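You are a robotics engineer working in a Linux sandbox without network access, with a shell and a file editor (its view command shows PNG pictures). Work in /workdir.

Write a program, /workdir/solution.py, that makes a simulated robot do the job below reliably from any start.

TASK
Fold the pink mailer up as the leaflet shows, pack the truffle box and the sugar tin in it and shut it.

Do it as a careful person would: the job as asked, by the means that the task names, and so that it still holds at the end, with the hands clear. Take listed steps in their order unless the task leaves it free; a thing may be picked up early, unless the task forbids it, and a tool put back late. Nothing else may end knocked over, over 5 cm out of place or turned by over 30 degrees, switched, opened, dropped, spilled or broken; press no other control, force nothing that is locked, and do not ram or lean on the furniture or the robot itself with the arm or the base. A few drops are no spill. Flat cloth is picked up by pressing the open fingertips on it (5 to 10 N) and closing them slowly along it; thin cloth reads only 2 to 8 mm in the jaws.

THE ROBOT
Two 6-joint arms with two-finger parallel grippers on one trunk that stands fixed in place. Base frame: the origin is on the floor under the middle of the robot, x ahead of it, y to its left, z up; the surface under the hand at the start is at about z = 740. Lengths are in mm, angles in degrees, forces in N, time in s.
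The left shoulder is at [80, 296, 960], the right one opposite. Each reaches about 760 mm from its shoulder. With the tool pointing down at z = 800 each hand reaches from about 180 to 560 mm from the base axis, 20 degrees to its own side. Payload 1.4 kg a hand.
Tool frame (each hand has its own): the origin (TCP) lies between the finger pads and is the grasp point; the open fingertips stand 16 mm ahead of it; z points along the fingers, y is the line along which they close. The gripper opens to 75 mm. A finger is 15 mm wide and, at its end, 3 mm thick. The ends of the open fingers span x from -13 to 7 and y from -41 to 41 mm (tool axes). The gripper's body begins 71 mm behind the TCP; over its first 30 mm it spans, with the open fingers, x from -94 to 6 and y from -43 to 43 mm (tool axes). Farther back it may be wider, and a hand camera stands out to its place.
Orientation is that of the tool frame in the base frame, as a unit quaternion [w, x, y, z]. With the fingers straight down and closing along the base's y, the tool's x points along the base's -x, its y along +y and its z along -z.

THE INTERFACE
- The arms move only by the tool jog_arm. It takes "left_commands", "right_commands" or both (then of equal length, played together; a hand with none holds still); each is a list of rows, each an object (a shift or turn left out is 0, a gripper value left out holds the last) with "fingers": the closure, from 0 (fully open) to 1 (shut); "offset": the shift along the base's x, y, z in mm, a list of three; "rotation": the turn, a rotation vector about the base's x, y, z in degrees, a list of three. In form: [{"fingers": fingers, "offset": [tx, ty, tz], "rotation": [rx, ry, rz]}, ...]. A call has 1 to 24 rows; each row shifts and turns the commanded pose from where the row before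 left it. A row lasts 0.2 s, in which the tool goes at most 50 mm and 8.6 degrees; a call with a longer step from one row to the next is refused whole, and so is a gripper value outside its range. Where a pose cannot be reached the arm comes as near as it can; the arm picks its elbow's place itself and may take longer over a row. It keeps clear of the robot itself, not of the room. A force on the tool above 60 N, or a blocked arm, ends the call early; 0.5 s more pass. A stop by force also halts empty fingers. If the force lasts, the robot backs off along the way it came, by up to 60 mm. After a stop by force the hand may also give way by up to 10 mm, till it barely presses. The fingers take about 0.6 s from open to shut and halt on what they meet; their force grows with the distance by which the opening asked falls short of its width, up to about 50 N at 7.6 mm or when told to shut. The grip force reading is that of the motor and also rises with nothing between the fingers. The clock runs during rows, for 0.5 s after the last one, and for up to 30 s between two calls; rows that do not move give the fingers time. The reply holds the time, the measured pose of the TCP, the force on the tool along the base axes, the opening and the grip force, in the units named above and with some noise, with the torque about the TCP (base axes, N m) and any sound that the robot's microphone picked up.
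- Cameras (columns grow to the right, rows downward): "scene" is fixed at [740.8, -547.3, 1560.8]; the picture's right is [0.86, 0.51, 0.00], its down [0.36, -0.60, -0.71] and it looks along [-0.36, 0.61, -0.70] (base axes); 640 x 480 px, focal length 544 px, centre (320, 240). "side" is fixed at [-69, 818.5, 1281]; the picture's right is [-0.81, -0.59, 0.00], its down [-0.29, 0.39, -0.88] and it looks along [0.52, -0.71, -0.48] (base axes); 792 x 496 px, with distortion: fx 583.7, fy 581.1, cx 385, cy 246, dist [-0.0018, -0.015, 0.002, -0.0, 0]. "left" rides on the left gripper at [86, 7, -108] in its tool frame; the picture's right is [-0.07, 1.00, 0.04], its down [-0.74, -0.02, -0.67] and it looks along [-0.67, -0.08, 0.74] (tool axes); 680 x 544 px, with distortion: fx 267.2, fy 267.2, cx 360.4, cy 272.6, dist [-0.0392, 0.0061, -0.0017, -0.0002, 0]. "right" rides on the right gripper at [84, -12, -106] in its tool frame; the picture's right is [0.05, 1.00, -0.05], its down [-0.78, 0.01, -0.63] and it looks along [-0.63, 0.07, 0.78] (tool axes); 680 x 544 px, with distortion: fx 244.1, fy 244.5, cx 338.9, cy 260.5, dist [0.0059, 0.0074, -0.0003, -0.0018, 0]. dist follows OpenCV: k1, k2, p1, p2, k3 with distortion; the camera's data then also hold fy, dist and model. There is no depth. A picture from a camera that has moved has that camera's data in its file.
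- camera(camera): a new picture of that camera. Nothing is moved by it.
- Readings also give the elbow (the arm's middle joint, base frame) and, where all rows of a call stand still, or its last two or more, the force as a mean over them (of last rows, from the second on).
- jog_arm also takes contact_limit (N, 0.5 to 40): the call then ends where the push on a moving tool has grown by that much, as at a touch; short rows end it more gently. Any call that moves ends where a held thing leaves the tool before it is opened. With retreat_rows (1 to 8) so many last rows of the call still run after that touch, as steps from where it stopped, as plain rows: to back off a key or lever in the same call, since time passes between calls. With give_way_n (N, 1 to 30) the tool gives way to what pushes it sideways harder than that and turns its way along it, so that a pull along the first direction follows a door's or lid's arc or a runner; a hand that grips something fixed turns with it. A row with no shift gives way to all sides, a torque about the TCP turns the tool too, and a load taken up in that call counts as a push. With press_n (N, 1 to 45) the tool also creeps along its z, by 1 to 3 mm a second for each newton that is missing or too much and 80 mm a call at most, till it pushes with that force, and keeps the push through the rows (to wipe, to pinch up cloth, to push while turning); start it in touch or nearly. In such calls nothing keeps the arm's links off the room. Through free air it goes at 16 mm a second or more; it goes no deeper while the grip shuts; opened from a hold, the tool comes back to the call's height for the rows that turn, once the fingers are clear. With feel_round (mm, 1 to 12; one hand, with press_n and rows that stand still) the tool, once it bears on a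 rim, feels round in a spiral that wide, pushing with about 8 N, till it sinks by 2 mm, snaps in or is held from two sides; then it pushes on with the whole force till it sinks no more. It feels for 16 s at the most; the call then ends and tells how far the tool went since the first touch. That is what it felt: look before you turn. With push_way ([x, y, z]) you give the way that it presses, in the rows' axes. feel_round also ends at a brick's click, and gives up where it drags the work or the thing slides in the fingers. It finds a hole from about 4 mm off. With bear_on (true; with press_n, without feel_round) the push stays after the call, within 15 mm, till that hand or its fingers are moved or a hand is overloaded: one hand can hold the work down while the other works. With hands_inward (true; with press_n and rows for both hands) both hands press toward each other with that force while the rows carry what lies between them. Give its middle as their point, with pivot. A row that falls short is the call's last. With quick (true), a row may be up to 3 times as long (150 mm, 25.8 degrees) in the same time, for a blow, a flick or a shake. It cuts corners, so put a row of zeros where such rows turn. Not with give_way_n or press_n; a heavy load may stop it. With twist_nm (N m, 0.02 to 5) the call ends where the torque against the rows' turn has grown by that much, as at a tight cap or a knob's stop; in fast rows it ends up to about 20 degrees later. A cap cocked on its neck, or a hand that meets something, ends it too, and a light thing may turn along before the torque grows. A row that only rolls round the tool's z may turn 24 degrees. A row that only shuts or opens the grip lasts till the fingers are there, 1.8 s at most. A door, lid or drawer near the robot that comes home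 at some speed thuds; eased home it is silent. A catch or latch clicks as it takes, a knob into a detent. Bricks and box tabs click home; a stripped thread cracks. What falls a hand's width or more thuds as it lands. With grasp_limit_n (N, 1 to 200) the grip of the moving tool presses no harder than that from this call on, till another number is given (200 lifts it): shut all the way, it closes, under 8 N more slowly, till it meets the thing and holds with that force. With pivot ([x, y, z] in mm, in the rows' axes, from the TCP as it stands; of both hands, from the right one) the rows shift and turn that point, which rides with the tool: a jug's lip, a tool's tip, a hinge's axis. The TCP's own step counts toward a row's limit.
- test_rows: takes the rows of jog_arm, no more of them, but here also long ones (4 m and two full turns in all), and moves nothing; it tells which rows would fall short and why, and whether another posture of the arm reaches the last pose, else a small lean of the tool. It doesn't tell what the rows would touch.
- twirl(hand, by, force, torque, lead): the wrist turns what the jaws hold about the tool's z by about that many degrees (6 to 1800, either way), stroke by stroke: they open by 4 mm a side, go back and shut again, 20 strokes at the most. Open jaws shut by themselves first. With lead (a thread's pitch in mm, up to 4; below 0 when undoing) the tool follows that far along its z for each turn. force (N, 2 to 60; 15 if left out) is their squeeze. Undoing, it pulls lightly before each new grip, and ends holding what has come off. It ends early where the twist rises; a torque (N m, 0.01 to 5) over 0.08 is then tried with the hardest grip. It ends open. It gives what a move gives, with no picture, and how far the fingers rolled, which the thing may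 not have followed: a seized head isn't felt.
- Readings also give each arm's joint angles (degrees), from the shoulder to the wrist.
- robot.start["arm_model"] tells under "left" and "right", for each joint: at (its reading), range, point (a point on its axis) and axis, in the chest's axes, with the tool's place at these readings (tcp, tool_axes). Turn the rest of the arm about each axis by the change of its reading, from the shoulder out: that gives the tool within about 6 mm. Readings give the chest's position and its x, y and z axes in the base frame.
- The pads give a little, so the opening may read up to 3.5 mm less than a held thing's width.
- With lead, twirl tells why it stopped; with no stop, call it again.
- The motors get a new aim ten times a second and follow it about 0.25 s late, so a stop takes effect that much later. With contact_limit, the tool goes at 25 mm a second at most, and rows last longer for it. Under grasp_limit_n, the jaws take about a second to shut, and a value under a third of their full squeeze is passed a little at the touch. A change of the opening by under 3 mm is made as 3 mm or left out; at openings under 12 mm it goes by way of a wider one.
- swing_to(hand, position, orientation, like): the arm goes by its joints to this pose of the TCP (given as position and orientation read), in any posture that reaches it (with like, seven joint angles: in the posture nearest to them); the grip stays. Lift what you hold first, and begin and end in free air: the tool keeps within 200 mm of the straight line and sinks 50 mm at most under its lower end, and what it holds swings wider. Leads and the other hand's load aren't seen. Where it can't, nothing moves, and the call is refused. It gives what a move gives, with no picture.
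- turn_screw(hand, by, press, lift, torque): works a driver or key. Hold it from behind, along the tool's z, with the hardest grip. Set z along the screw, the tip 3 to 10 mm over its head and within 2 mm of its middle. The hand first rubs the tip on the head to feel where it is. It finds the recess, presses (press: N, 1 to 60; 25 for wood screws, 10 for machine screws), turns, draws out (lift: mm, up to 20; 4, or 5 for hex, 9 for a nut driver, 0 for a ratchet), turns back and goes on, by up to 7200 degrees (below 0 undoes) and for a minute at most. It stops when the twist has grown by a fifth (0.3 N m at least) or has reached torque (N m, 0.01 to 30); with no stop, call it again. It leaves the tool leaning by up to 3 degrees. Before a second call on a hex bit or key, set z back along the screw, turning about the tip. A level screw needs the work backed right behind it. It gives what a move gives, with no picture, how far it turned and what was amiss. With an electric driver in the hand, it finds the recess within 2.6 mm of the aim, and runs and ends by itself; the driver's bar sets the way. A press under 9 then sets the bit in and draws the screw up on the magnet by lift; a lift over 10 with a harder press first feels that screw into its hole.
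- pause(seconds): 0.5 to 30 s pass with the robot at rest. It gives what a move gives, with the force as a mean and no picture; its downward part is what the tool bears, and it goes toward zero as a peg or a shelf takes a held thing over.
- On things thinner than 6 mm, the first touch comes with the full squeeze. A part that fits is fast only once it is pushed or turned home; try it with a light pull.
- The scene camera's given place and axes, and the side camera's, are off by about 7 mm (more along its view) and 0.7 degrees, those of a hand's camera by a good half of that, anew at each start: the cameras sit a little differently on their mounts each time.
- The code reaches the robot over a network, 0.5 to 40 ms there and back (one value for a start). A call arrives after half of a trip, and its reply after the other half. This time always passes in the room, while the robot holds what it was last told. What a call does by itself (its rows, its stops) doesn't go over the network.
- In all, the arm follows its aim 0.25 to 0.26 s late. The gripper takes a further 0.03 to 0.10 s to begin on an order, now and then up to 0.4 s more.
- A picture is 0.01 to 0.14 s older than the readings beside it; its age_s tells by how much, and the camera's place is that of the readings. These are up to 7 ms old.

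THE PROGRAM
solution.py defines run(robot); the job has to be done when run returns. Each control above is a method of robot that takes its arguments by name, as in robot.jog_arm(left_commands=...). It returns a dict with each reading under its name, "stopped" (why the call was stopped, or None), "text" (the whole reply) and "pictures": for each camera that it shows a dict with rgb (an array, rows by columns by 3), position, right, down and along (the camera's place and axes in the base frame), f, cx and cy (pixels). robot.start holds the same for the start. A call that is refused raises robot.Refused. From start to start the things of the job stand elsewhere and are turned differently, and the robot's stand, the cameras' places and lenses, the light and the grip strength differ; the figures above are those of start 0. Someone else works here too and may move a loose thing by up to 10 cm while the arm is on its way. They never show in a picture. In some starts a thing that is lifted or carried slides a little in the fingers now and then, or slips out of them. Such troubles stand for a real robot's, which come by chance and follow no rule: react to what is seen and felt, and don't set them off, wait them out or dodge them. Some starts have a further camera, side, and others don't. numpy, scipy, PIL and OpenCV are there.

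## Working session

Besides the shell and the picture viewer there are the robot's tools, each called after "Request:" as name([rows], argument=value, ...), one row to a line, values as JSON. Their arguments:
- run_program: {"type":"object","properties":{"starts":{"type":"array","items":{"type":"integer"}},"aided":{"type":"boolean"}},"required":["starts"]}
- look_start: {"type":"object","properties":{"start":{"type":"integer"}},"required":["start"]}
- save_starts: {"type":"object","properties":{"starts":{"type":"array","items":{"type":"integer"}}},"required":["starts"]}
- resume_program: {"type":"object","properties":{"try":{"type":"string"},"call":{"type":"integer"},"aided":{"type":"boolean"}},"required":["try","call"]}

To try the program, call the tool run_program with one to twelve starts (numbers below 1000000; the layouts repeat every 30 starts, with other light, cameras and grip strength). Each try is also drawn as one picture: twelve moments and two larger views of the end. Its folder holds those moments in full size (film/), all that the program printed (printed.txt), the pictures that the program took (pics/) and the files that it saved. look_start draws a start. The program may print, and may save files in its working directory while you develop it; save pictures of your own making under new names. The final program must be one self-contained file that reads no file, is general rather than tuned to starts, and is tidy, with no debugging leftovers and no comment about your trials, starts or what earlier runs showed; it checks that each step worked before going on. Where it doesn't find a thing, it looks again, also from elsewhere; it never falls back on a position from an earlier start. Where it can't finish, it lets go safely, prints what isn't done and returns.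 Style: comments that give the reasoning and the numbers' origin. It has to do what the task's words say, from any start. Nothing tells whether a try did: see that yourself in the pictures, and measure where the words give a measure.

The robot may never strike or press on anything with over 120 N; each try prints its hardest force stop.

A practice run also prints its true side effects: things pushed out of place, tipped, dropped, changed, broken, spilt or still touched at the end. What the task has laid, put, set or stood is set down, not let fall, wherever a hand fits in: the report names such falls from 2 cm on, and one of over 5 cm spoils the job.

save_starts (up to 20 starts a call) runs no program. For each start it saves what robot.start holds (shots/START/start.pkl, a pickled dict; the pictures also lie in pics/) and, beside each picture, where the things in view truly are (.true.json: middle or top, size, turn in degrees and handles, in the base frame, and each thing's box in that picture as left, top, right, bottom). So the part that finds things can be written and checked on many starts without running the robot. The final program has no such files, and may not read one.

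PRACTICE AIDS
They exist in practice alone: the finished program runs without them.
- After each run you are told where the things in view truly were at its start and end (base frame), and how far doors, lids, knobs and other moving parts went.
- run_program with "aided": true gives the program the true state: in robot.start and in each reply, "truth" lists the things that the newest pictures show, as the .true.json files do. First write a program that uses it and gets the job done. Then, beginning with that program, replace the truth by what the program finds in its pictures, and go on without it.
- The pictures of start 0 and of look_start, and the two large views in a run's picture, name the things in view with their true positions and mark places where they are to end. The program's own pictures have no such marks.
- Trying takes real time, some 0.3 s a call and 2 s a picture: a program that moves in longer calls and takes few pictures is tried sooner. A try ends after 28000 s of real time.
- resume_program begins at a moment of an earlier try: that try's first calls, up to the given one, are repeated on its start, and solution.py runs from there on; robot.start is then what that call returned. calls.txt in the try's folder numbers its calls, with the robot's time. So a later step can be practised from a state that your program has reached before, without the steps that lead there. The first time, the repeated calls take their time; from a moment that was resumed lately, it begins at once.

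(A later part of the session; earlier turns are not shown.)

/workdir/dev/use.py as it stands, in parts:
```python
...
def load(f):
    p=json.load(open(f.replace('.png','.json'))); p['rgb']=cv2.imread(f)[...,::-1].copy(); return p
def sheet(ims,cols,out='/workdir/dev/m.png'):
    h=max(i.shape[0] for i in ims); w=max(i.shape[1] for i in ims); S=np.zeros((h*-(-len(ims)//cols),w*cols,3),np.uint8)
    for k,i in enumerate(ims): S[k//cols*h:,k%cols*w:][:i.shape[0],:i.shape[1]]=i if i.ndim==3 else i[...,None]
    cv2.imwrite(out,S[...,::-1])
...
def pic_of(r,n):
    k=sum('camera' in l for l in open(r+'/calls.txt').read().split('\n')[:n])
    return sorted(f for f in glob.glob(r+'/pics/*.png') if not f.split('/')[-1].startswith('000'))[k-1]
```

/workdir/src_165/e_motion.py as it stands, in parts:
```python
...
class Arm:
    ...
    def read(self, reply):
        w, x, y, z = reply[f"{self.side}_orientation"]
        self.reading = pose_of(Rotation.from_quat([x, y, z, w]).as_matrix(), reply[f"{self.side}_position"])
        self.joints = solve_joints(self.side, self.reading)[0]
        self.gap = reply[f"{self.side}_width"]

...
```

```bash
cd /workdir; sed -n 110,150p runs/165_start232/calls.txt | cut -c1-220; ls src; grep -n "def move" -A75 src/*.py | cut -d- -f3- | head -150
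```

```text
110 204.3 s camera
111 204.3 s camera
112 204.4 s camera
113 208.8 s jog_arm
114 208.9 s camera
115 210.5 s jog_arm
116 214.2 s jog_arm
117 215.1 s jog_arm
118 215.1 s camera
119 220.0 s jog_arm
120 221.1 s jog_arm
121 222.8 s jog_arm
122 226.9 s jog_arm
123 230.1 s jog_arm
124 230.1 s camera
125 230.1 s camera
126 232.4 s jog_arm
127 234.3 s jog_arm
128 236.4 s jog_arm
129 237.2 s jog_arm
130 238.3 s jog_arm
131 238.3 s camera
132 238.3 s camera
133 241.5 s jog_arm
134 242.8 s jog_arm
135 242.8 s camera
136 242.8 s camera
137 244.1 s jog_arm
138 245.4 s jog_arm
139 246.9 s jog_arm
140 248.4 s jog_arm
141 250.0 s jog_arm
142 252.9 s jog_arm
143 253.6 s jog_arm
144 255.1 s pause
145 256.4 s jog_arm
146 258.6 s jog_arm
147 258.6 s camera
148 258.6 s camera
149 258.7 s camera
150 262.4 s jog_arm
a_geometry.py
b_mailer.py
c_vision.py
d_calibration.py
e_motion.py
f_table.py
g_survey.py
h_strokes.py
i_flaps.py
j1_goods.py
j2_place.py
k_lid.py
m_job.py
src/b_mailer.py:98:    def moved(self, pose):
        return Mailer(pose, self.angles)

    def frame(self, name):
        """Takes a point of the flat blank to where it is now on that panel."""
        return self.frames[INDEX[name]]

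    def point(self, x, y, z, on="base"):
        return place(self.frame(on), (x, y, z))

    def way(self, x, y, z, on="base"):
        return self.frame(on)[:3, :3] @ vec(x, y, z)

    def angle_to(self, name, point):
        """The angle at which a flap would reach this point."""
        panel = PANEL[name]
        offset = place(inverse(self.frame(panel.parent)), point) - panel.corners[0]
        return heading((offset @ panel.away, offset[2]))

    def lying(self):
        """The panels that lie flat on the table."""
        return [panel.name for panel, frame in zip(PANELS, self.frames) if frame[2, 2] > cos(3)]

    def first_hit(self, eye, rays):
        """For rays from one point: the panel that each meets first (-1: none) and at what multiple of it."""
        nearest, which = np.full(len(rays), np.inf), np.full(len(rays), -1)
        for i, (panel, frame) in enumerate(zip(PANELS, self.frames)):
            start, way = (eye - frame[:3, 3]) @ frame[:3, :3], rays @ frame[:3, :3]
            reach = (math.copysign(HALF_CARD, start[2]) - start[2]) / (way[:, 2] + 1e-12)
            hit = (reach > 0) & (reach < nearest) & (panel.beyond(start + way * reach[:, None]) < 0.3)
            nearest[hit], which[hit] = reach[hit], i
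        return which, nearest

    def distance(self, points, skip=()):
        """Distance from each point to the card, leaving out the named panels."""
        keep = [i for i, panel in enumerate(PANELS) if panel.name not in skip]
        offsets = self.planes[keep] @ np.c_[points, np.ones(len(points))].T
        return np.hypot(offsets[:, 1:].max(1, initial=0), offsets[:, 0]).min(0, initial=1e4) - HALF_CARD



src/e_motion.py:215:    def move(self, arm, *aims, **options):
        self.follow({arm: aims}, **options)

    def room(self, arm, aim, beside=None, mailer=None, touching=()):
        """An arm's least spare room (about millimetres) at an aim, with the other arm at the aim `beside`.
        The fingers may touch the table, card that lies on it and the panels and goods named."""
        mailer = mailer or self.mailer
        centres, told, own_room = arm.shape_at(aim)
        if own_room < -50:
            return own_room
        spare = [own_room, (centres[:, 2] - RADII)[FINGERS:].min() - self.table - 8,
                 (mailer.distance(centres[FINGERS:]) - RADII[FINGERS:]).min() - 3,
                 (mailer.distance(centres[:FINGERS], [*mailer.lying(), *touching]) - RADII[:FINGERS]).min() * 2]
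        if self.surroundings:
            spare.append((self.surroundings.room(centres) - RADII).min() - 5)
        spare += [(cdist(centres, good.corners).min(1) - RADII).min()
                  for name, good in self.goods.items() if name not in touching]
        if beside:
            others = self.other(arm).shape_at(beside)
            true, told = (cdist(*pair) - RADII - RADII[:, None] for pair in zip((centres, told), others))
            spare += [true.min() - 3, told[GRIPPER:].min() - 22, told[:, GRIPPER:].min() - 22]
        return min(spare)

    def travel(self, arm, goal):
        """Takes one arm through free air, joint by joint, by way of a detour if the straight way is blocked."""
        other, start = self.other(arm), arm.aim.slack()
        # A correction only holds near where it was seen.  But a goal at the very limit of reach was chosen with it.
        seen, arm.correction = arm.correction, np.eye(4)
        if arm.joints_for(goal)[2] <= -1:
            arm.correction = seen

        def between(first, last):
            ends = [solve_joints(arm.side, inverse(arm.correction) @ aim.pose)[0] for aim in (first, last)]
            poses = [arm.correction @ tool_pose(arm.side, q) for q in steps(*ends, 2.5)[1:-1]]
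            return [Aim(place(pose, TIP), pose[:3, :3], last.gap) for pose in poses] + [last]

        def spare(aim):
            least = min(self.room(arm, aim, other.aim), place(aim.pose, TIP)[2] - self.table)
            if not arm.load:
                return least
            load = place(aim.pose, arm.load.corners)
            return min(least, self.mailer.distance(load).min(), self.surroundings.room(load).min(),
                       load[:, 2].min() - self.table)

        def room_along(path, at_first, at_last, worst=-np.inf):
            # Near its ends a path can have no more room than they have.
            least = np.inf
            for k in sorted(range(len(path) - 1), key=lambda k: abs(k - len(path) / 2)):
                least = min(least, spare(path[k]) - min(30, at_first - 2 + 2 * k, at_last + 2 * (len(path) - k - 3)))
                if least < worst:
                    break
            return least

        def exits(aim):
            ways = [-aim.axes[:, 2], *itertools.product((-1, 0, 1), (-1, 0, 1), (0.4, 1.5))]
            ends = [end for end in (aim.but(90 * unit(way)) for way in ways) if arm.joints_for(end)[2] > 0]
            ends.sort(key=lambda end: -room_along([*between(aim, end), end], spare(aim), np.inf))
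            return [[], *([end] for end in ends[:4]), *([end, end.but(80 * EZ)] for end in ends[:1])]

        def routes():
            yield start, goal
            ways = itertools.product(exits(start), ([], [self.parked(arm)]), exits(goal))
            yield from sorted(([start, *out, *middle, *back[::-1], goal] for out, middle, back in ways), key=len)

        at_start, at_goal, best = spare(start), spare(goal), (-np.inf, None)
        for route in routes():
            if all(arm.joints_for(aim)[2] > -1 for aim in route[1:]):
                path = [aim for leg in zip(route, route[1:]) for aim in between(*leg)]
                best = max(best, (room_along(path, at_start, at_goal, best[0]), path), key=lambda entry: entry[0])
                if best[0] >= 0:
                    break
        if best[0] < 0: explain_travel(self, arm, best, at_start, at_goal)
        if best[1] is None or min(map(spare, best[1])) < min(0, at_start, at_goal) - 4:
            raise Trouble(f"no free way for the {arm.side} arm")
        # Every second point is a row, and the last rows slow down.
        *path, before, goal = start, *best[1]

src/j2_place.py:43:def moves_to(rig, goal):
    return [pose @ inverse(rig.mailer.pose) for pose in glide(rig.mailer.pose, goal)]


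def route_to(rig, goal):
    """Straight to the goal, or by way of a place to turn.  Gives the poses and the points that the card passes."""
    start, around, card = rig.mailer.pose, rig.surroundings, contour(rig.mailer)
    middle = (place(start, BLANK_CENTRE) + place(goal, BLANK_CENTRE)) / 2
    routes = [[goal]] + [[*(pose_of(pose[:3, :3], middle + (x, y, 0) - pose[:3, :3] @ BLANK_CENTRE)
                            for pose in (start, goal)), goal]
                         for x in range(-80, 41, 20) for y in range(-120, 121, 30)]
    wanted = min(10, *(around.distance(place(pose, card)).min() for pose in (start, goal)))

    def cost(route):
        poses = [pose for leg in zip([start, *route], route) for pose in glide(*leg)]
        swept = np.vstack([place(pose, card) for pose in poses])
        lack = min(around.distance(swept).min() - wanted, swept[:, 0].min() - 130, 0,
                   min(around.inside(place(pose, BLANK_CENTRE)) for pose in poses) - 70)
        in_way = sum(cdist(good.corners[:len(COMPASS):2], swept).min() < 15 for good in rig.goods.values())
        return len(poses) + 5 * len(route) - 20 * lack + 20 * in_way, route, swept

    return min(map(cost, routes), key=lambda entry: entry[0])[1:]


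def is_at(rig, goal, slack=1):
    change = change_between(rig.mailer.pose, goal)
    return norm(change[:2]) < 7 * slack and abs(change[5]) < 1.8 * slack


def slide(rig, holds, moves):
    """Leads the holds through the mailer's moves.  The table's friction differs, so a hand that stays behind
    pushes harder; it gives way by some 5 mm a newton."""
```

Request:
resume_program(try="165_start232", call=88)

```text
start 232: the program ran to its end; ended at 166 s after 0 calls; force stops 0; side effects: the hand isn't clear of gift truffles; picture: runs/171_start232/film.png
truly, at the start (base frame, mm): pink mailer middle [360.0, -45.0, 742.0], turned -123.0 degrees; truffle box middle [605.0, 130.0, 751.0], turned -99.0 degrees; pink mailer inside top [363.0, -47.0, 743.0], turned -123.0 degrees; sugar tin middle [360.0, -307.0, 749.0], turned 114.0 degrees; copper post middle [364.0, 464.0, 771.0], turned -46.0 degrees; copper post middle [338.0, 412.0, 771.0], turned 0.0 degrees; copper post middle [347.0, 583.0, 771.0], turned -8.0 degrees; copper post middle [338.0, 348.0, 771.0], turned -9.0 degrees; white globe middle [375.0, -547.0, 765.0], turned 34.0 degrees; battery middle [221.0, -631.0, 755.0], turned -49.0 degrees; napkin holder middle [540.0, 479.0, 755.0], turned -100.0 degrees; battery rest middle [205.0, -645.0, 748.0], turned -49.0 degrees; battery middle [190.0, -658.0, 755.0], turned -49.0 degrees; white globe middle [425.0, -514.0, 765.0], turned 34.0 degrees; white globe middle [408.0, -597.0, 765.0], turned 34.0 degrees; globe holder middle [417.0, -555.0, 746.0], turned -56.0 degrees
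truly, at the end (base frame, mm): pink mailer middle [360.0, -45.0, 742.0], turned -123.0 degrees; truffle box middle [608.0, 130.0, 751.0], turned -98.0 degrees; pink mailer inside top [363.0, -47.0, 743.0], turned -123.0 degrees; sugar tin middle [360.0, -307.0, 749.0], turned 114.0 degrees; pink mailer left inner wall middle [469.0, 123.0, 742.0], turned to -0.0 degrees (shut 90.0, open 0.0); pink mailer left wall top middle [449.0, 93.0, 742.0], turned to -0.0 degrees (shut 90.0, open 0.0); pink mailer left back ear middle [500.0, 3.0, 742.0], turned to 0.0 degrees (shut 90.0, open 0.0); pink mailer left lid wing middle [572.0, -56.0, 742.0], turned to 0.0 degrees (shut 90.0, open 0.0); pink mailer left outer wall middle [429.0, 62.0, 742.0], turned to 0.0 degrees (shut 90.0, open 0.0); pink mailer left front ear middle [347.0, 103.0, 742.0], turned to 0.0 degrees (shut 90.0, open 0.0); pink mailer right inner wall middle [250.0, -212.0, 742.0], turned to -0.0 degrees (shut 90.0, open 0.0); pink mailer right back ear middle [372.0, -192.0, 742.0], turned to 0.0 degrees (shut 90.0, open 0.0); pink mailer right lid wing middle [455.0, -235.0, 742.0], turned to 0.0 degrees (shut 90.0, open 0.0); pink mailer right wall top middle [270.0, -182.0, 742.0], turned to -0.0 degrees (shut 90.0, open 0.0); white globe middle [425.0, -514.0, 765.0], turned 34.0 degrees; pink mailer back wall middle [437.0, -95.0, 742.0], turned to -0.0 degrees (shut 90.0, open 0.0)
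truly, parts that move: pink mailer left inner wall turns from 90 (shut) to 0 (open) degrees: -0 at the start, -0 to -0 on the way, -0 at the end; pink mailer left wall top turns from 90 (shut) to 0 (open) degrees: -0 at the start, -0 to -0 on the way, -0 at the end; pink mailer left back ear turns from 90 (shut) to 0 (open) degrees: 0 at the start, 0 to 0 on the way, 0 at the end; pink mailer left outer wall turns from 90 (shut) to 0 (open) degrees: 0 at the start, 0 to 0 on the way, 0 at the end; pink mailer left lid wing turns from 90 (shut) to 0 (open) degrees: 0 at the start, 0 to 0 on the way, 0 at the end; pink mailer left front ear turns from 90 (shut) to 0 (open) degrees: 0 at the start, 0 to 0 on the way, 0 at the end; pink mailer right inner wall turns from 90 (shut) to 0 (open) degrees: -0 at the start, -0 to -0 on the way, -0 at the end; pink mailer right back ear turns from 90 (shut) to 0 (open) degrees: 0 at the start, 0 to 0 on the way, 0 at the end
t: 166.5
left_position: [606.4, 127.5, 768.9]
left_orientation: [0.147, -0.654, 0.741, -0.03]
left_contact_force: [1.5, 0.3, 1.0]
left_torque: [0.0, 0.12, -0.04]
left_width: 66.7
left_gripper_force: 0.1
left_joint angles: [16.9, 69.3, 0.0, 44.8, 53.8, 102.5, 98.4]
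left_elbow: [315.0, 222.8, 1053.0]
right_position: [333.1, -338.8, 957.3]
right_orientation: [0.011, -0.011, 1.0, 0.006]
right_contact_force: [-0.9, 1.3, -0.3]
right_torque: [-0.01, -0.04, 0.03]
right_width: 74.5
right_gripper_force: 0.0
right_joint angles: [-7.3, 9.5, 0.0, 99.3, 70.1, 89.1, -8.5]
right_elbow: [122.9, -307.8, 1220.0]
left joints allow a turn about the tool's z of: [20.0, -10.0]
chest position: [0.2, 0.1, 959.9]
chest axes: [[1.0, 0.0, 0.0], [0.0, 1.0, 0.0], [0.0, 0.0, 1.0]]
```

Request:
resume_program(try="165_start232", call=90)

```text
start 232: the program ran to its end; ended at 171 s after 0 calls; force stops 0; side effects: gift truffles broken; the hand isn't clear of gift truffles; picture: runs/172_start232/film.png
truly, at the start (base frame, mm): pink mailer middle [360.0, -45.0, 742.0], turned -123.0 degrees; truffle box middle [605.0, 130.0, 751.0], turned -99.0 degrees; pink mailer inside top [363.0, -47.0, 743.0], turned -123.0 degrees; sugar tin middle [360.0, -307.0, 749.0], turned 114.0 degrees; copper post middle [364.0, 464.0, 771.0], turned -46.0 degrees; copper post middle [338.0, 412.0, 771.0], turned 0.0 degrees; copper post middle [347.0, 583.0, 771.0], turned -8.0 degrees; copper post middle [338.0, 348.0, 771.0], turned -9.0 degrees; white globe middle [375.0, -547.0, 765.0], turned 34.0 degrees; battery middle [221.0, -631.0, 755.0], turned -49.0 degrees; napkin holder middle [540.0, 479.0, 755.0], turned -100.0 degrees; battery rest middle [205.0, -645.0, 748.0], turned -49.0 degrees; battery middle [190.0, -658.0, 755.0], turned -49.0 degrees; white globe middle [425.0, -514.0, 765.0], turned 34.0 degrees; white globe middle [408.0, -597.0, 765.0], turned 34.0 degrees; globe holder middle [417.0, -555.0, 746.0], turned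 -56.0 degrees
truly, at the end (base frame, mm): pink mailer middle [360.0, -45.0, 742.0], turned -123.0 degrees; truffle box middle [612.0, 130.0, 753.0], turned -98.0 degrees; pink mailer inside top [363.0, -47.0, 743.0], turned -123.0 degrees; sugar tin middle [360.0, -307.0, 749.0], turned 114.0 degrees; pink mailer left inner wall middle [469.0, 123.0, 742.0], turned to -0.0 degrees (shut 90.0, open 0.0); pink mailer left wall top middle [449.0, 93.0, 742.0], turned to -0.0 degrees (shut 90.0, open 0.0); pink mailer left back ear middle [500.0, 3.0, 742.0], turned to 0.0 degrees (shut 90.0, open 0.0); pink mailer left outer wall middle [429.0, 62.0, 742.0], turned to 0.0 degrees (shut 90.0, open 0.0); pink mailer left lid wing middle [572.0, -56.0, 742.0], turned to 0.0 degrees (shut 90.0, open 0.0); pink mailer right inner wall middle [250.0, -212.0, 742.0], turned to -0.0 degrees (shut 90.0, open 0.0); pink mailer left front ear middle [347.0, 103.0, 742.0], turned to 0.0 degrees (shut 90.0, open 0.0); pink mailer right back ear middle [372.0, -192.0, 742.0], turned to 0.0 degrees (shut 90.0, open 0.0); pink mailer right lid wing middle [455.0, -235.0, 742.0], turned to 0.0 degrees (shut 90.0, open 0.0); pink mailer right wall top middle [270.0, -182.0, 742.0], turned to -0.0 degrees (shut 90.0, open 0.0); white globe middle [425.0, -514.0, 765.0], turned 34.0 degrees; white globe middle [375.0, -547.0, 765.0], turned 34.0 degrees
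truly, parts that move: pink mailer left inner wall turns from 90 (shut) to 0 (open) degrees: -0 at the start, -0 to -0 on the way, -0 at the end; pink mailer left wall top turns from 90 (shut) to 0 (open) degrees: -0 at the start, -0 to -0 on the way, -0 at the end; pink mailer left back ear turns from 90 (shut) to 0 (open) degrees: 0 at the start, 0 to 0 on the way, 0 at the end; pink mailer left lid wing turns from 90 (shut) to 0 (open) degrees: 0 at the start, 0 to 0 on the way, 0 at the end; pink mailer left outer wall turns from 90 (shut) to 0 (open) degrees: 0 at the start, 0 to 0 on the way, 0 at the end; pink mailer left front ear turns from 90 (shut) to 0 (open) degrees: 0 at the start, 0 to 0 on the way, 0 at the end; pink mailer right inner wall turns from 90 (shut) to 0 (open) degrees: -0 at the start, -0 to -0 on the way, -0 at the end; pink mailer right back ear turns from 90 (shut) to 0 (open) degrees: 0 at the start, 0 to 0 on the way, 0 at the end
t: 171.2
left_position: [605.6, 130.9, 792.0]
left_orientation: [0.145, -0.657, 0.739, -0.024]
left_contact_force: [17.5, -5.6, -2.1]
left_torque: [0.09, 0.13, -0.02]
left_width: 42.1
left_gripper_force: 0.1
left_joint angles: [16.6, 68.5, 0.0, 40.9, 59.3, 102.7, 98.6]
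left_elbow: [315.0, 223.8, 1057.0]
right_position: [333.1, -338.8, 957.3]
right_orientation: [0.011, -0.011, 1.0, 0.006]
right_contact_force: [-0.9, 1.3, -0.3]
right_torque: [-0.01, -0.04, 0.03]
right_width: 74.5
right_gripper_force: 0.0
right_joint angles: [-7.3, 9.5, 0.0, 99.3, 70.1, 89.1, -8.5]
right_elbow: [122.9, -307.8, 1220.0]
left joints allow a turn about the tool's z of: [10.0, -10.0]
chest position: [0.2, 0.1, 959.9]
chest axes: [[1.0, 0.0, 0.0], [0.0, 1.0, 0.0], [0.0, 0.0, 1.0]]
heard: crack
```

```bash
cd /workdir; ls runs/165_start232/pics | head -120 | tr '\n' ' '; sed -n 100,215p src/e_motion.py; cat dev/use.py
```

```text
000_left.json 000_left.png 000_right.json 000_right.png 000_scene.json 000_scene.png 000_side.json 000_side.png 001_scene.json 001_scene.png 002_side.json 002_side.png 003_left.json 003_left.png 004_right.json 004_right.png 009_left.json 009_left.png 012_left.json 012_left.png 014_left.json 014_left.png 017_left.json 017_left.png 019_left.json 019_left.png 023_left.json 023_left.png 025_left.json 025_left.png 028_left.json 028_left.png 030_left.json 030_left.png 034_right.json 034_right.png 037_right.json 037_right.png 039_right.json 039_right.png 042_right.json 042_right.png 044_right.json 044_right.png 047_right.json 047_right.png 051_right.json 051_right.png 054_right.json 054_right.png 056_right.json 056_right.png 062_left.json 062_left.png 068_right.json 068_right.png 072_left.json 072_left.png 074_right.json 074_right.png 075_scene.json 075_scene.png 076_side.json 076_side.png 079_left.json 079_left.png 087_scene.json 087_scene.png 088_side.json 088_side.png 089_left.json 089_left.png 090_right.json 090_right.png 094_left.json 094_left.png 095_right.json 095_right.png 096_scene.json 096_scene.png 097_left.json 097_left.png 098_right.json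 098_right.png 101_scene.json 101_scene.png 102_side.json 102_side.png 103_left.json 103_left.png 104_right.json 104_right.png 106_left.json 106_left.png 111_left.json 111_left.png 117_scene.json 117_scene.png 118_side.json 118_side.png 119_left.json 119_left.png 120_right.json 120_right.png 124_left.json 124_left.png 125_right.json 125_right.png 126_scene.json 126_scene.png 127_left.json 127_left.png 128_right.json 128_right.png 131_scene.json 131_scene.png 132_side.json 132_side.png 133_left.json 133_left.png 
    def aim_here(self):
        pose = self.correction @ self.calibration.true_pose(self.wanted)
        self.aim = Aim(place(pose, TIP), pose[:3, :3], self.told_gap)

    @property
    def pose(self):
        return self.correction @ self.calibration.true_pose(self.joints, self.aim.force, self.aim.at)

    @property
    def point(self):
        return place(self.pose, self.aim.at)

    @property
    def push(self):
        """The force that the tool exerts, good to a newton or two."""
        behind = (solve_joints(self.side, self.told)[0] - self.lag - self.trim - self.joints) / FRICTION_LAG
        slopes = levers(self.side, self.joints, self.aim.at)[0] / (STIFFNESS * FRICTION_LAG)[:, None]
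        return np.linalg.lstsq(slopes, behind, rcond=None)[0]

    @property
    def lack(self):
        """The force with which the joints' springs pull the tool toward its aim, beyond the one that was planned."""
        slopes = levers(self.side, self.joints, self.aim.at)[0]
        return np.linalg.solve(1000 * np.radians(slopes.T / STIFFNESS @ slopes), self.aim.point - self.point)

    def joints_for(self, aim):
        """What the joints should read at an aim, what to add for its force, and the room to the limits."""
        q, room = solve_joints(self.side, inverse(self.correction) @ aim.pose)
        wanted = self.calibration.reading(np.maximum(q, JOINT_LOW), aim.force, aim.at)
        spring = levers(self.side, q, aim.at)[0] @ aim.force / STIFFNESS
        return wanted, spring, min(room, (wanted + spring - JOINT_LOW).min(), (JOINT_HIGH - wanted - spring).min())

    def shape_at(self, aim):
        """The arm's balls where they are and where they are commanded to be, and its room to its own limits.
        The robot keeps itself clear by the commanded posture, keeps its hands 160 mm ahead of its middle,
        and takes an arm for blocked whose joint stays some 20 degrees behind."""
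        if self.side not in aim.shapes:
            wanted, spring, joint_room = self.joints_for(aim)
            q = solve_joints(self.side, inverse(self.correction) @ aim.pose)[0]
            told = arm_balls(self.side, wanted + spring, aim.gap)
            room = min(2 * joint_room, 4 * (17 - np.abs(spring).max()),
                       (told[:, 0] - RADII)[np.r_[:GRIPPER, -3:0]].min() - 160)
            aim.shapes[self.side] = (place(self.correction, arm_balls(self.side, q, aim.gap)), told,
                                     room if joint_room > -1 else joint_room - 50)
        return aim.shapes[self.side]

    def row_to(self, aim):
        wanted, spring, _ = self.joints_for(aim)
        self.lag = np.clip(self.lag + 2 * (wanted - self.wanted), -FRICTION_LAG, FRICTION_LAG)
        change = change_between(self.told, tool_pose(self.side, wanted + spring + self.lag + self.trim))
        change /= max(1, norm(change[:3]) / 49, norm(change[3:]) / 8.5)
        self.told = pose_of(rot(change[3:]) @ self.told[:3, :3], self.told[:3, 3] + change[:3])
        self.aim, self.wanted = aim, wanted
        gap = 0 if self.load else aim.gap
        if abs(gap - self.told_gap) > JAW_STEP or gap == 0:
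            self.told_gap = gap
        return {"offset": change[:3].tolist(), "rotation": change[3:].tolist(),
                "fingers": float(np.clip(1 - self.told_gap / OPEN, 0, 1))}


class Rig:
    """Both arms and the cameras, with what is known of the things that they must keep clear of."""

    def __init__(self, robot):
        self.robot = robot
        self.left, self.right = self.arms = [Arm(side, robot.start) for side in SIDES]
        self.fixed_cameras = [name for name in ("scene", "side") if name in robot.start["pictures"]]
        self.fixed_poses = {}
        self.mailer, self.surroundings = None, None
        self.goods, self.packed, self.dropped = {}, {}, {}  # on the table, in the mailer, and yet to be found again
        self.clicks, self.latched, self.attempt = 0, [], 0

    @property
    def table(self):
        return self.mailer.middle[2] - HALF_CARD

    def other(self, arm):
        return self.left if arm is self.right else self.right

    def take(self, reply):
        for arm in self.arms:
            arm.read(reply)
        self.clicks += reply["text"].count("click")

    def follow(self, paths, speed=30, rest=0, **options):
        """Runs arms through their lists of aims side by side, at `speed` millimetres a row."""
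        rows = [{arm: arm.aim for arm in paths}]
        for i in range(max(len(path) for path in paths.values())):
            legs = {arm: (rows[-1][arm], path[min(i, len(path) - 1)]) for arm, path in paths.items()}
            # A newton of push is some 4 mm of command.
            count = math.ceil(max(max(norm(end.point - place(start.pose, end.at)) / speed, 0.5,
                                      norm(end.force - start.force) * 4 / max(speed, 10),
                                      norm(rotvec_of(end.axes @ start.axes.T)) / min(7.5, speed))
                                  for start, end in legs.values()) - 1e-6)
            rows += [{arm: start.toward(end, (k + 1) / count) for arm, (start, end) in legs.items()}
                     for k in range(count)]
        rows = rows[1:] + rows[-1:] * rest
        for first in range(0, len(rows), 24):
            reply = self.robot.jog_arm(**options, **{
                f"{arm.side}_commands": [arm.row_to(row[arm]) for row in rows[first:first + 24]] for arm in paths})
            self.take(reply)
            stopped = reply["stopped"] or ("out of reach" if "short" in reply["text"] else "")
            if stopped:
                debug(stopped, reply["left_contact_force"], reply["right_contact_force"])
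                holding = {arm: [arm.aim] for arm in self.arms if arm.aim.force.any()}
                for arm in self.arms:
                    arm.start_afresh()
                if "left the tool" not in stopped or any(arm.load for arm in self.arms):
                    raise Trouble(f"a move ended early: {stopped}")
                # Card that gives way between the jaws also counts as a thing lost.
                done = first + int(re.search(r"row (\d+)", stopped)[1]) - 1
                remaining = {arm: [row[arm] for row in rows[done:]] for arm in paths}
                return self.follow(holding | remaining, speed, **options)

    def move(self, arm, *aims, **options):
import glob,pickle,json,sys,time
exec(compile(''.join(open(f).read() for f in sorted(glob.glob('/workdir/src/*.py'))),'/workdir/dev/all.py','exec'))
open('/workdir/dev/all.py','w').write(''.join(open(f).read() for f in sorted(glob.glob('/workdir/src/*.py'))))
np.set_printoptions(precision=1,suppress=True,linewidth=200)
def things(s):
    T={}
    for f in sorted(glob.glob(f'/workdir/shots/{s}/pics/*.true.json')):
        for t in json.load(open(f))['things']: T[t['name']]=t
    return T
def start(s): return pickle.load(open(f'/workdir/shots/{s}/start.pkl','rb'))
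def load(f):
    p=json.load(open(f.replace('.png','.json'))); p['rgb']=cv2.imread(f)[...,::-1].copy(); return p
def sheet(ims,cols,out='/workdir/dev/m.png'):
    h=max(i.shape[0] for i in ims); w=max(i.shape[1] for i in ims); S=np.zeros((h*-(-len(ims)//cols),w*cols,3),np.uint8)
    for k,i in enumerate(ims): S[k//cols*h:,k%cols*w:][:i.shape[0],:i.shape[1]]=i if i.ndim==3 else i[...,None]
    cv2.imwrite(out,S[...,::-1])
exec(open('/workdir/dev/harness.py').read())
exec(open('/workdir/dev/seq.py').read())
def pic_of(r,n):
    k=sum('camera' in l for l in open(r+'/calls.txt').read().split('\n')[:n])
    return sorted(f for f in glob.glob(r+'/pics/*.png') if not f.split('/')[-1].startswith('000'))[k-1]
```

```bash
cd /workdir; cat solution.py | head -5
```

```text
def run(robot):
    print(robot.start["text"])
```

Request:
resume_program(try="165_start232", call=89)

```text
start 232: the program ran to its end; ended at 170 s after 0 calls; force stops 0; side effects: gift truffles is still touched; picture: runs/173_start232/film.png
truly, at the start (base frame, mm): pink mailer middle [360.0, -45.0, 742.0], turned -123.0 degrees; truffle box middle [605.0, 130.0, 751.0], turned -99.0 degrees; pink mailer inside top [363.0, -47.0, 743.0], turned -123.0 degrees; sugar tin middle [360.0, -307.0, 749.0], turned 114.0 degrees; copper post middle [364.0, 464.0, 771.0], turned -46.0 degrees; copper post middle [338.0, 412.0, 771.0], turned 0.0 degrees; copper post middle [347.0, 583.0, 771.0], turned -8.0 degrees; copper post middle [338.0, 348.0, 771.0], turned -9.0 degrees; white globe middle [375.0, -547.0, 765.0], turned 34.0 degrees; battery middle [221.0, -631.0, 755.0], turned -49.0 degrees; napkin holder middle [540.0, 479.0, 755.0], turned -100.0 degrees; battery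 rest middle [205.0, -645.0, 748.0], turned -49.0 degrees; battery middle [190.0, -658.0, 755.0], turned -49.0 degrees; white globe middle [425.0, -514.0, 765.0], turned 34.0 degrees; white globe middle [408.0, -597.0, 765.0], turned 34.0 degrees; globe holder middle [417.0, -555.0, 746.0], turned -56.0 degrees
truly, at the end (base frame, mm): pink mailer middle [360.0, -45.0, 742.0], turned -123.0 degrees; truffle box middle [611.0, 129.0, 753.0], turned -97.0 degrees; pink mailer inside top [363.0, -47.0, 743.0], turned -123.0 degrees; sugar tin middle [360.0, -307.0, 749.0], turned 114.0 degrees; pink mailer left inner wall middle [469.0, 123.0, 742.0], turned to -0.0 degrees (shut 90.0, open 0.0); pink mailer left wall top middle [449.0, 93.0, 742.0], turned to -0.0 degrees (shut 90.0, open 0.0); pink mailer left back ear middle [500.0, 3.0, 742.0], turned to 0.0 degrees (shut 90.0, open 0.0); pink mailer left lid wing middle [572.0, -56.0, 742.0], turned to 0.0 degrees (shut 90.0, open 0.0); pink mailer left outer wall middle [429.0, 62.0, 742.0], turned to 0.0 degrees (shut 90.0, open 0.0); pink mailer right inner wall middle [250.0, -212.0, 742.0], turned to -0.0 degrees (shut 90.0, open 0.0); pink mailer left front ear middle [347.0, 103.0, 742.0], turned to 0.0 degrees (shut 90.0, open 0.0); pink mailer right back ear middle [372.0, -192.0, 742.0], turned to 0.0 degrees (shut 90.0, open 0.0); pink mailer right lid wing middle [455.0, -235.0, 742.0], turned to 0.0 degrees (shut 90.0, open 0.0); pink mailer right wall top middle [270.0, -182.0, 742.0], turned to -0.0 degrees (shut 90.0, open 0.0); white globe middle [425.0, -514.0, 765.0], turned 34.0 degrees; pink mailer back wall middle [437.0, -95.0, 742.0], turned to -0.0 degrees (shut 90.0, open 0.0)
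truly, parts that move: pink mailer left inner wall turns from 90 (shut) to 0 (open) degrees: -0 at the start, -0 to -0 on the way, -0 at the end; pink mailer left wall top turns from 90 (shut) to 0 (open) degrees: -0 at the start, -0 to -0 on the way, -0 at the end; pink mailer left back ear turns from 90 (shut) to 0 (open) degrees: 0 at the start, 0 to 0 on the way, 0 at the end; pink mailer left lid wing turns from 90 (shut) to 0 (open) degrees: 0 at the start, 0 to 0 on the way, 0 at the end; pink mailer left outer wall turns from 90 (shut) to 0 (open) degrees: 0 at the start, 0 to 0 on the way, 0 at the end; pink mailer left front ear turns from 90 (shut) to 0 (open) degrees: 0 at the start, 0 to 0 on the way, 0 at the end; pink mailer right inner wall turns from 90 (shut) to 0 (open) degrees: -0 at the start, -0 to -0 on the way, -0 at the end; pink mailer right back ear turns from 90 (shut) to 0 (open) degrees: 0 at the start, 0 to 0 on the way, 0 at the end
t: 169.8
left_position: [607.2, 128.1, 769.0]
left_orientation: [0.148, -0.655, 0.74, -0.028]
left_contact_force: [-3.7, 2.0, 0.7]
left_mean force: [-3.48, 1.62, 0.73]
left_torque: [-0.04, -0.01, -0.06]
left_width: 44.5
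left_gripper_force: 6.7
left_joint angles: [16.8, 69.9, 0.0, 43.6, 54.6, 102.7, 98.6]
left_elbow: [315.8, 222.1, 1051.0]
right_position: [333.2, -338.7, 957.4]
right_orientation: [0.011, -0.011, 1.0, 0.006]
right_contact_force: [-1.7, 0.0, 0.2]
right_mean force: [-1.15, 0.29, -0.25]
right_torque: [0.01, -0.01, 0.0]
right_width: 74.5
right_gripper_force: 0.2
right_joint angles: [-7.3, 9.5, 0.0, 99.3, 70.1, 89.1, -8.5]
right_elbow: [123.4, -308.2, 1220.1]
left joints allow a turn about the tool's z of: [20.0, -10.0]
chest position: [0.2, 0.1, 959.9]
chest axes: [[1.0, 0.0, 0.0], [0.0, 1.0, 0.0], [0.0, 0.0, 1.0]]
```

Request:
resume_program(try="165_start232", call=64)

```text
start 232: the program ran to its end; ended at 127 s after 0 calls; force stops 0; side effects: gift truffles is still touched; picture: runs/174_start232/film.png
truly, at the start (base frame, mm): pink mailer middle [360.0, -45.0, 742.0], turned -123.0 degrees; truffle box middle [605.0, 130.0, 751.0], turned -99.0 degrees; pink mailer inside top [363.0, -47.0, 743.0], turned -123.0 degrees; sugar tin middle [360.0, -307.0, 749.0], turned 114.0 degrees; copper post middle [364.0, 464.0, 771.0], turned -46.0 degrees; copper post middle [338.0, 412.0, 771.0], turned 0.0 degrees; copper post middle [347.0, 583.0, 771.0], turned -8.0 degrees; copper post middle [338.0, 348.0, 771.0], turned -9.0 degrees; white globe middle [375.0, -547.0, 765.0], turned 34.0 degrees; battery middle [221.0, -631.0, 755.0], turned -49.0 degrees; napkin holder middle [540.0, 479.0, 755.0], turned -100.0 degrees; battery rest middle [205.0, -645.0, 748.0], turned -49.0 degrees; battery middle [190.0, -658.0, 755.0], turned -49.0 degrees; white globe middle [425.0, -514.0, 765.0], turned 34.0 degrees; white globe middle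 [408.0, -597.0, 765.0], turned 34.0 degrees; globe holder middle [417.0, -555.0, 746.0], turned -56.0 degrees
truly, at the end (base frame, mm): pink mailer middle [360.0, -45.0, 742.0], turned -123.0 degrees; truffle box middle [606.0, 130.0, 752.0], turned -98.0 degrees; pink mailer inside top [363.0, -47.0, 743.0], turned -123.0 degrees; sugar tin middle [360.0, -307.0, 749.0], turned 114.0 degrees; pink mailer left inner wall middle [469.0, 123.0, 742.0], turned to -0.0 degrees (shut 90.0, open 0.0); pink mailer left wall top middle [449.0, 93.0, 742.0], turned to -0.0 degrees (shut 90.0, open 0.0); pink mailer left back ear middle [500.0, 3.0, 742.0], turned to 0.0 degrees (shut 90.0, open 0.0); pink mailer left outer wall middle [429.0, 62.0, 742.0], turned to 0.0 degrees (shut 90.0, open 0.0); pink mailer left lid wing middle [572.0, -56.0, 742.0], turned to 0.0 degrees (shut 90.0, open 0.0); pink mailer left front ear middle [347.0, 103.0, 742.0], turned to 0.0 degrees (shut 90.0, open 0.0); pink mailer right inner wall middle [250.0, -212.0, 742.0], turned to -0.0 degrees (shut 90.0, open 0.0); pink mailer right back ear middle [372.0, -192.0, 742.0], turned to 0.0 degrees (shut 90.0, open 0.0); pink mailer right lid wing middle [455.0, -235.0, 742.0], turned to 0.0 degrees (shut 90.0, open 0.0); pink mailer right wall top middle [270.0, -182.0, 742.0], turned to -0.0 degrees (shut 90.0, open 0.0); white globe middle [425.0, -514.0, 765.0], turned 34.0 degrees; pink mailer back wall middle [437.0, -95.0, 742.0], turned to -0.0 degrees (shut 90.0, open 0.0)
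truly, parts that move: pink mailer right back ear turns from 90 (shut) to 0 (open) degrees: 0 at the start, 0 to 0 on the way, 0 at the end; pink mailer right inner wall turns from 90 (shut) to 0 (open) degrees: 0 at the start, 0 to 0 on the way, -0 at the end; pink mailer right lid wing turns from 90 (shut) to 0 (open) degrees: 0 at the start, 0 to 0 on the way, 0 at the end; pink mailer right wall top turns from 90 (shut) to 0 (open) degrees: 0 at the start, 0 to 0 on the way, -0 at the end; pink mailer right outer wall turns from 90 (shut) to 0 (open) degrees: -0 at the start, -0 to -0 on the way, 0 at the end; pink mailer left front ear turns from 90 (shut) to 0 (open) degrees: -0 at the start, -0 to -0 on the way, 0 at the end; pink mailer front wall turns from 90 (shut) to 0 (open) degrees: 0 at the start, 0 to 0 on the way, 0 at the end; pink mailer left outer wall turns from 90 (shut) to 0 (open) degrees: -0 at the start, -0 to -0 on the way, 0 at the end
t: 127.2
left_position: [603.1, 127.7, 766.2]
left_orientation: [0.148, -0.652, 0.743, -0.027]
left_contact_force: [0.6, 0.4, -0.1]
left_mean force: [1.16, -0.09, 0.13]
left_torque: [-0.02, 0.02, -0.06]
left_width: 46.8
left_gripper_force: 6.4
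left_joint angles: [17.0, 68.8, 0.0, 46.4, 53.0, 102.8, 98.2]
left_elbow: [313.8, 222.1, 1056.0]
right_position: [332.4, -339.1, 954.2]
right_orientation: [0.01, -0.012, 1.0, 0.003]
right_contact_force: [0.0, 0.0, -0.6]
right_mean force: [0.52, 0.24, -1.01]
right_torque: [0.0, -0.03, -0.03]
right_width: 0.0
right_gripper_force: 41.0
right_joint angles: [-7.1, 9.4, 0.0, 100.1, 69.3, 89.6, -8.5]
right_elbow: [123.4, -308.2, 1220.1]
left joints allow a turn about the tool's z of: [20.0, -10.0]
chest position: [0.2, 0.1, 959.9]
chest axes: [[1.0, 0.0, 0.0], [0.0, 1.0, 0.0], [0.0, 0.0, 1.0]]
```

```bash
cd /workdir/dev; cat > q.py <<'EOF'
exec(open('use.py').read())
r='/workdir/runs/165_start232'
fs=[pic_of(r,n) for n in (62,87,91,114,118)]
print(fs)
sheet([load(f)['rgb'] for f in fs],3)
EOF
python q.py
```

```text
['/workdir/runs/165_start232/pics/079_left.png', '/workdir/runs/165_start232/pics/106_left.png', '/workdir/runs/165_start232/pics/111_left.png', '/workdir/runs/165_start232/pics/136_left.png', '/workdir/runs/165_start232/pics/141_left.png']
```

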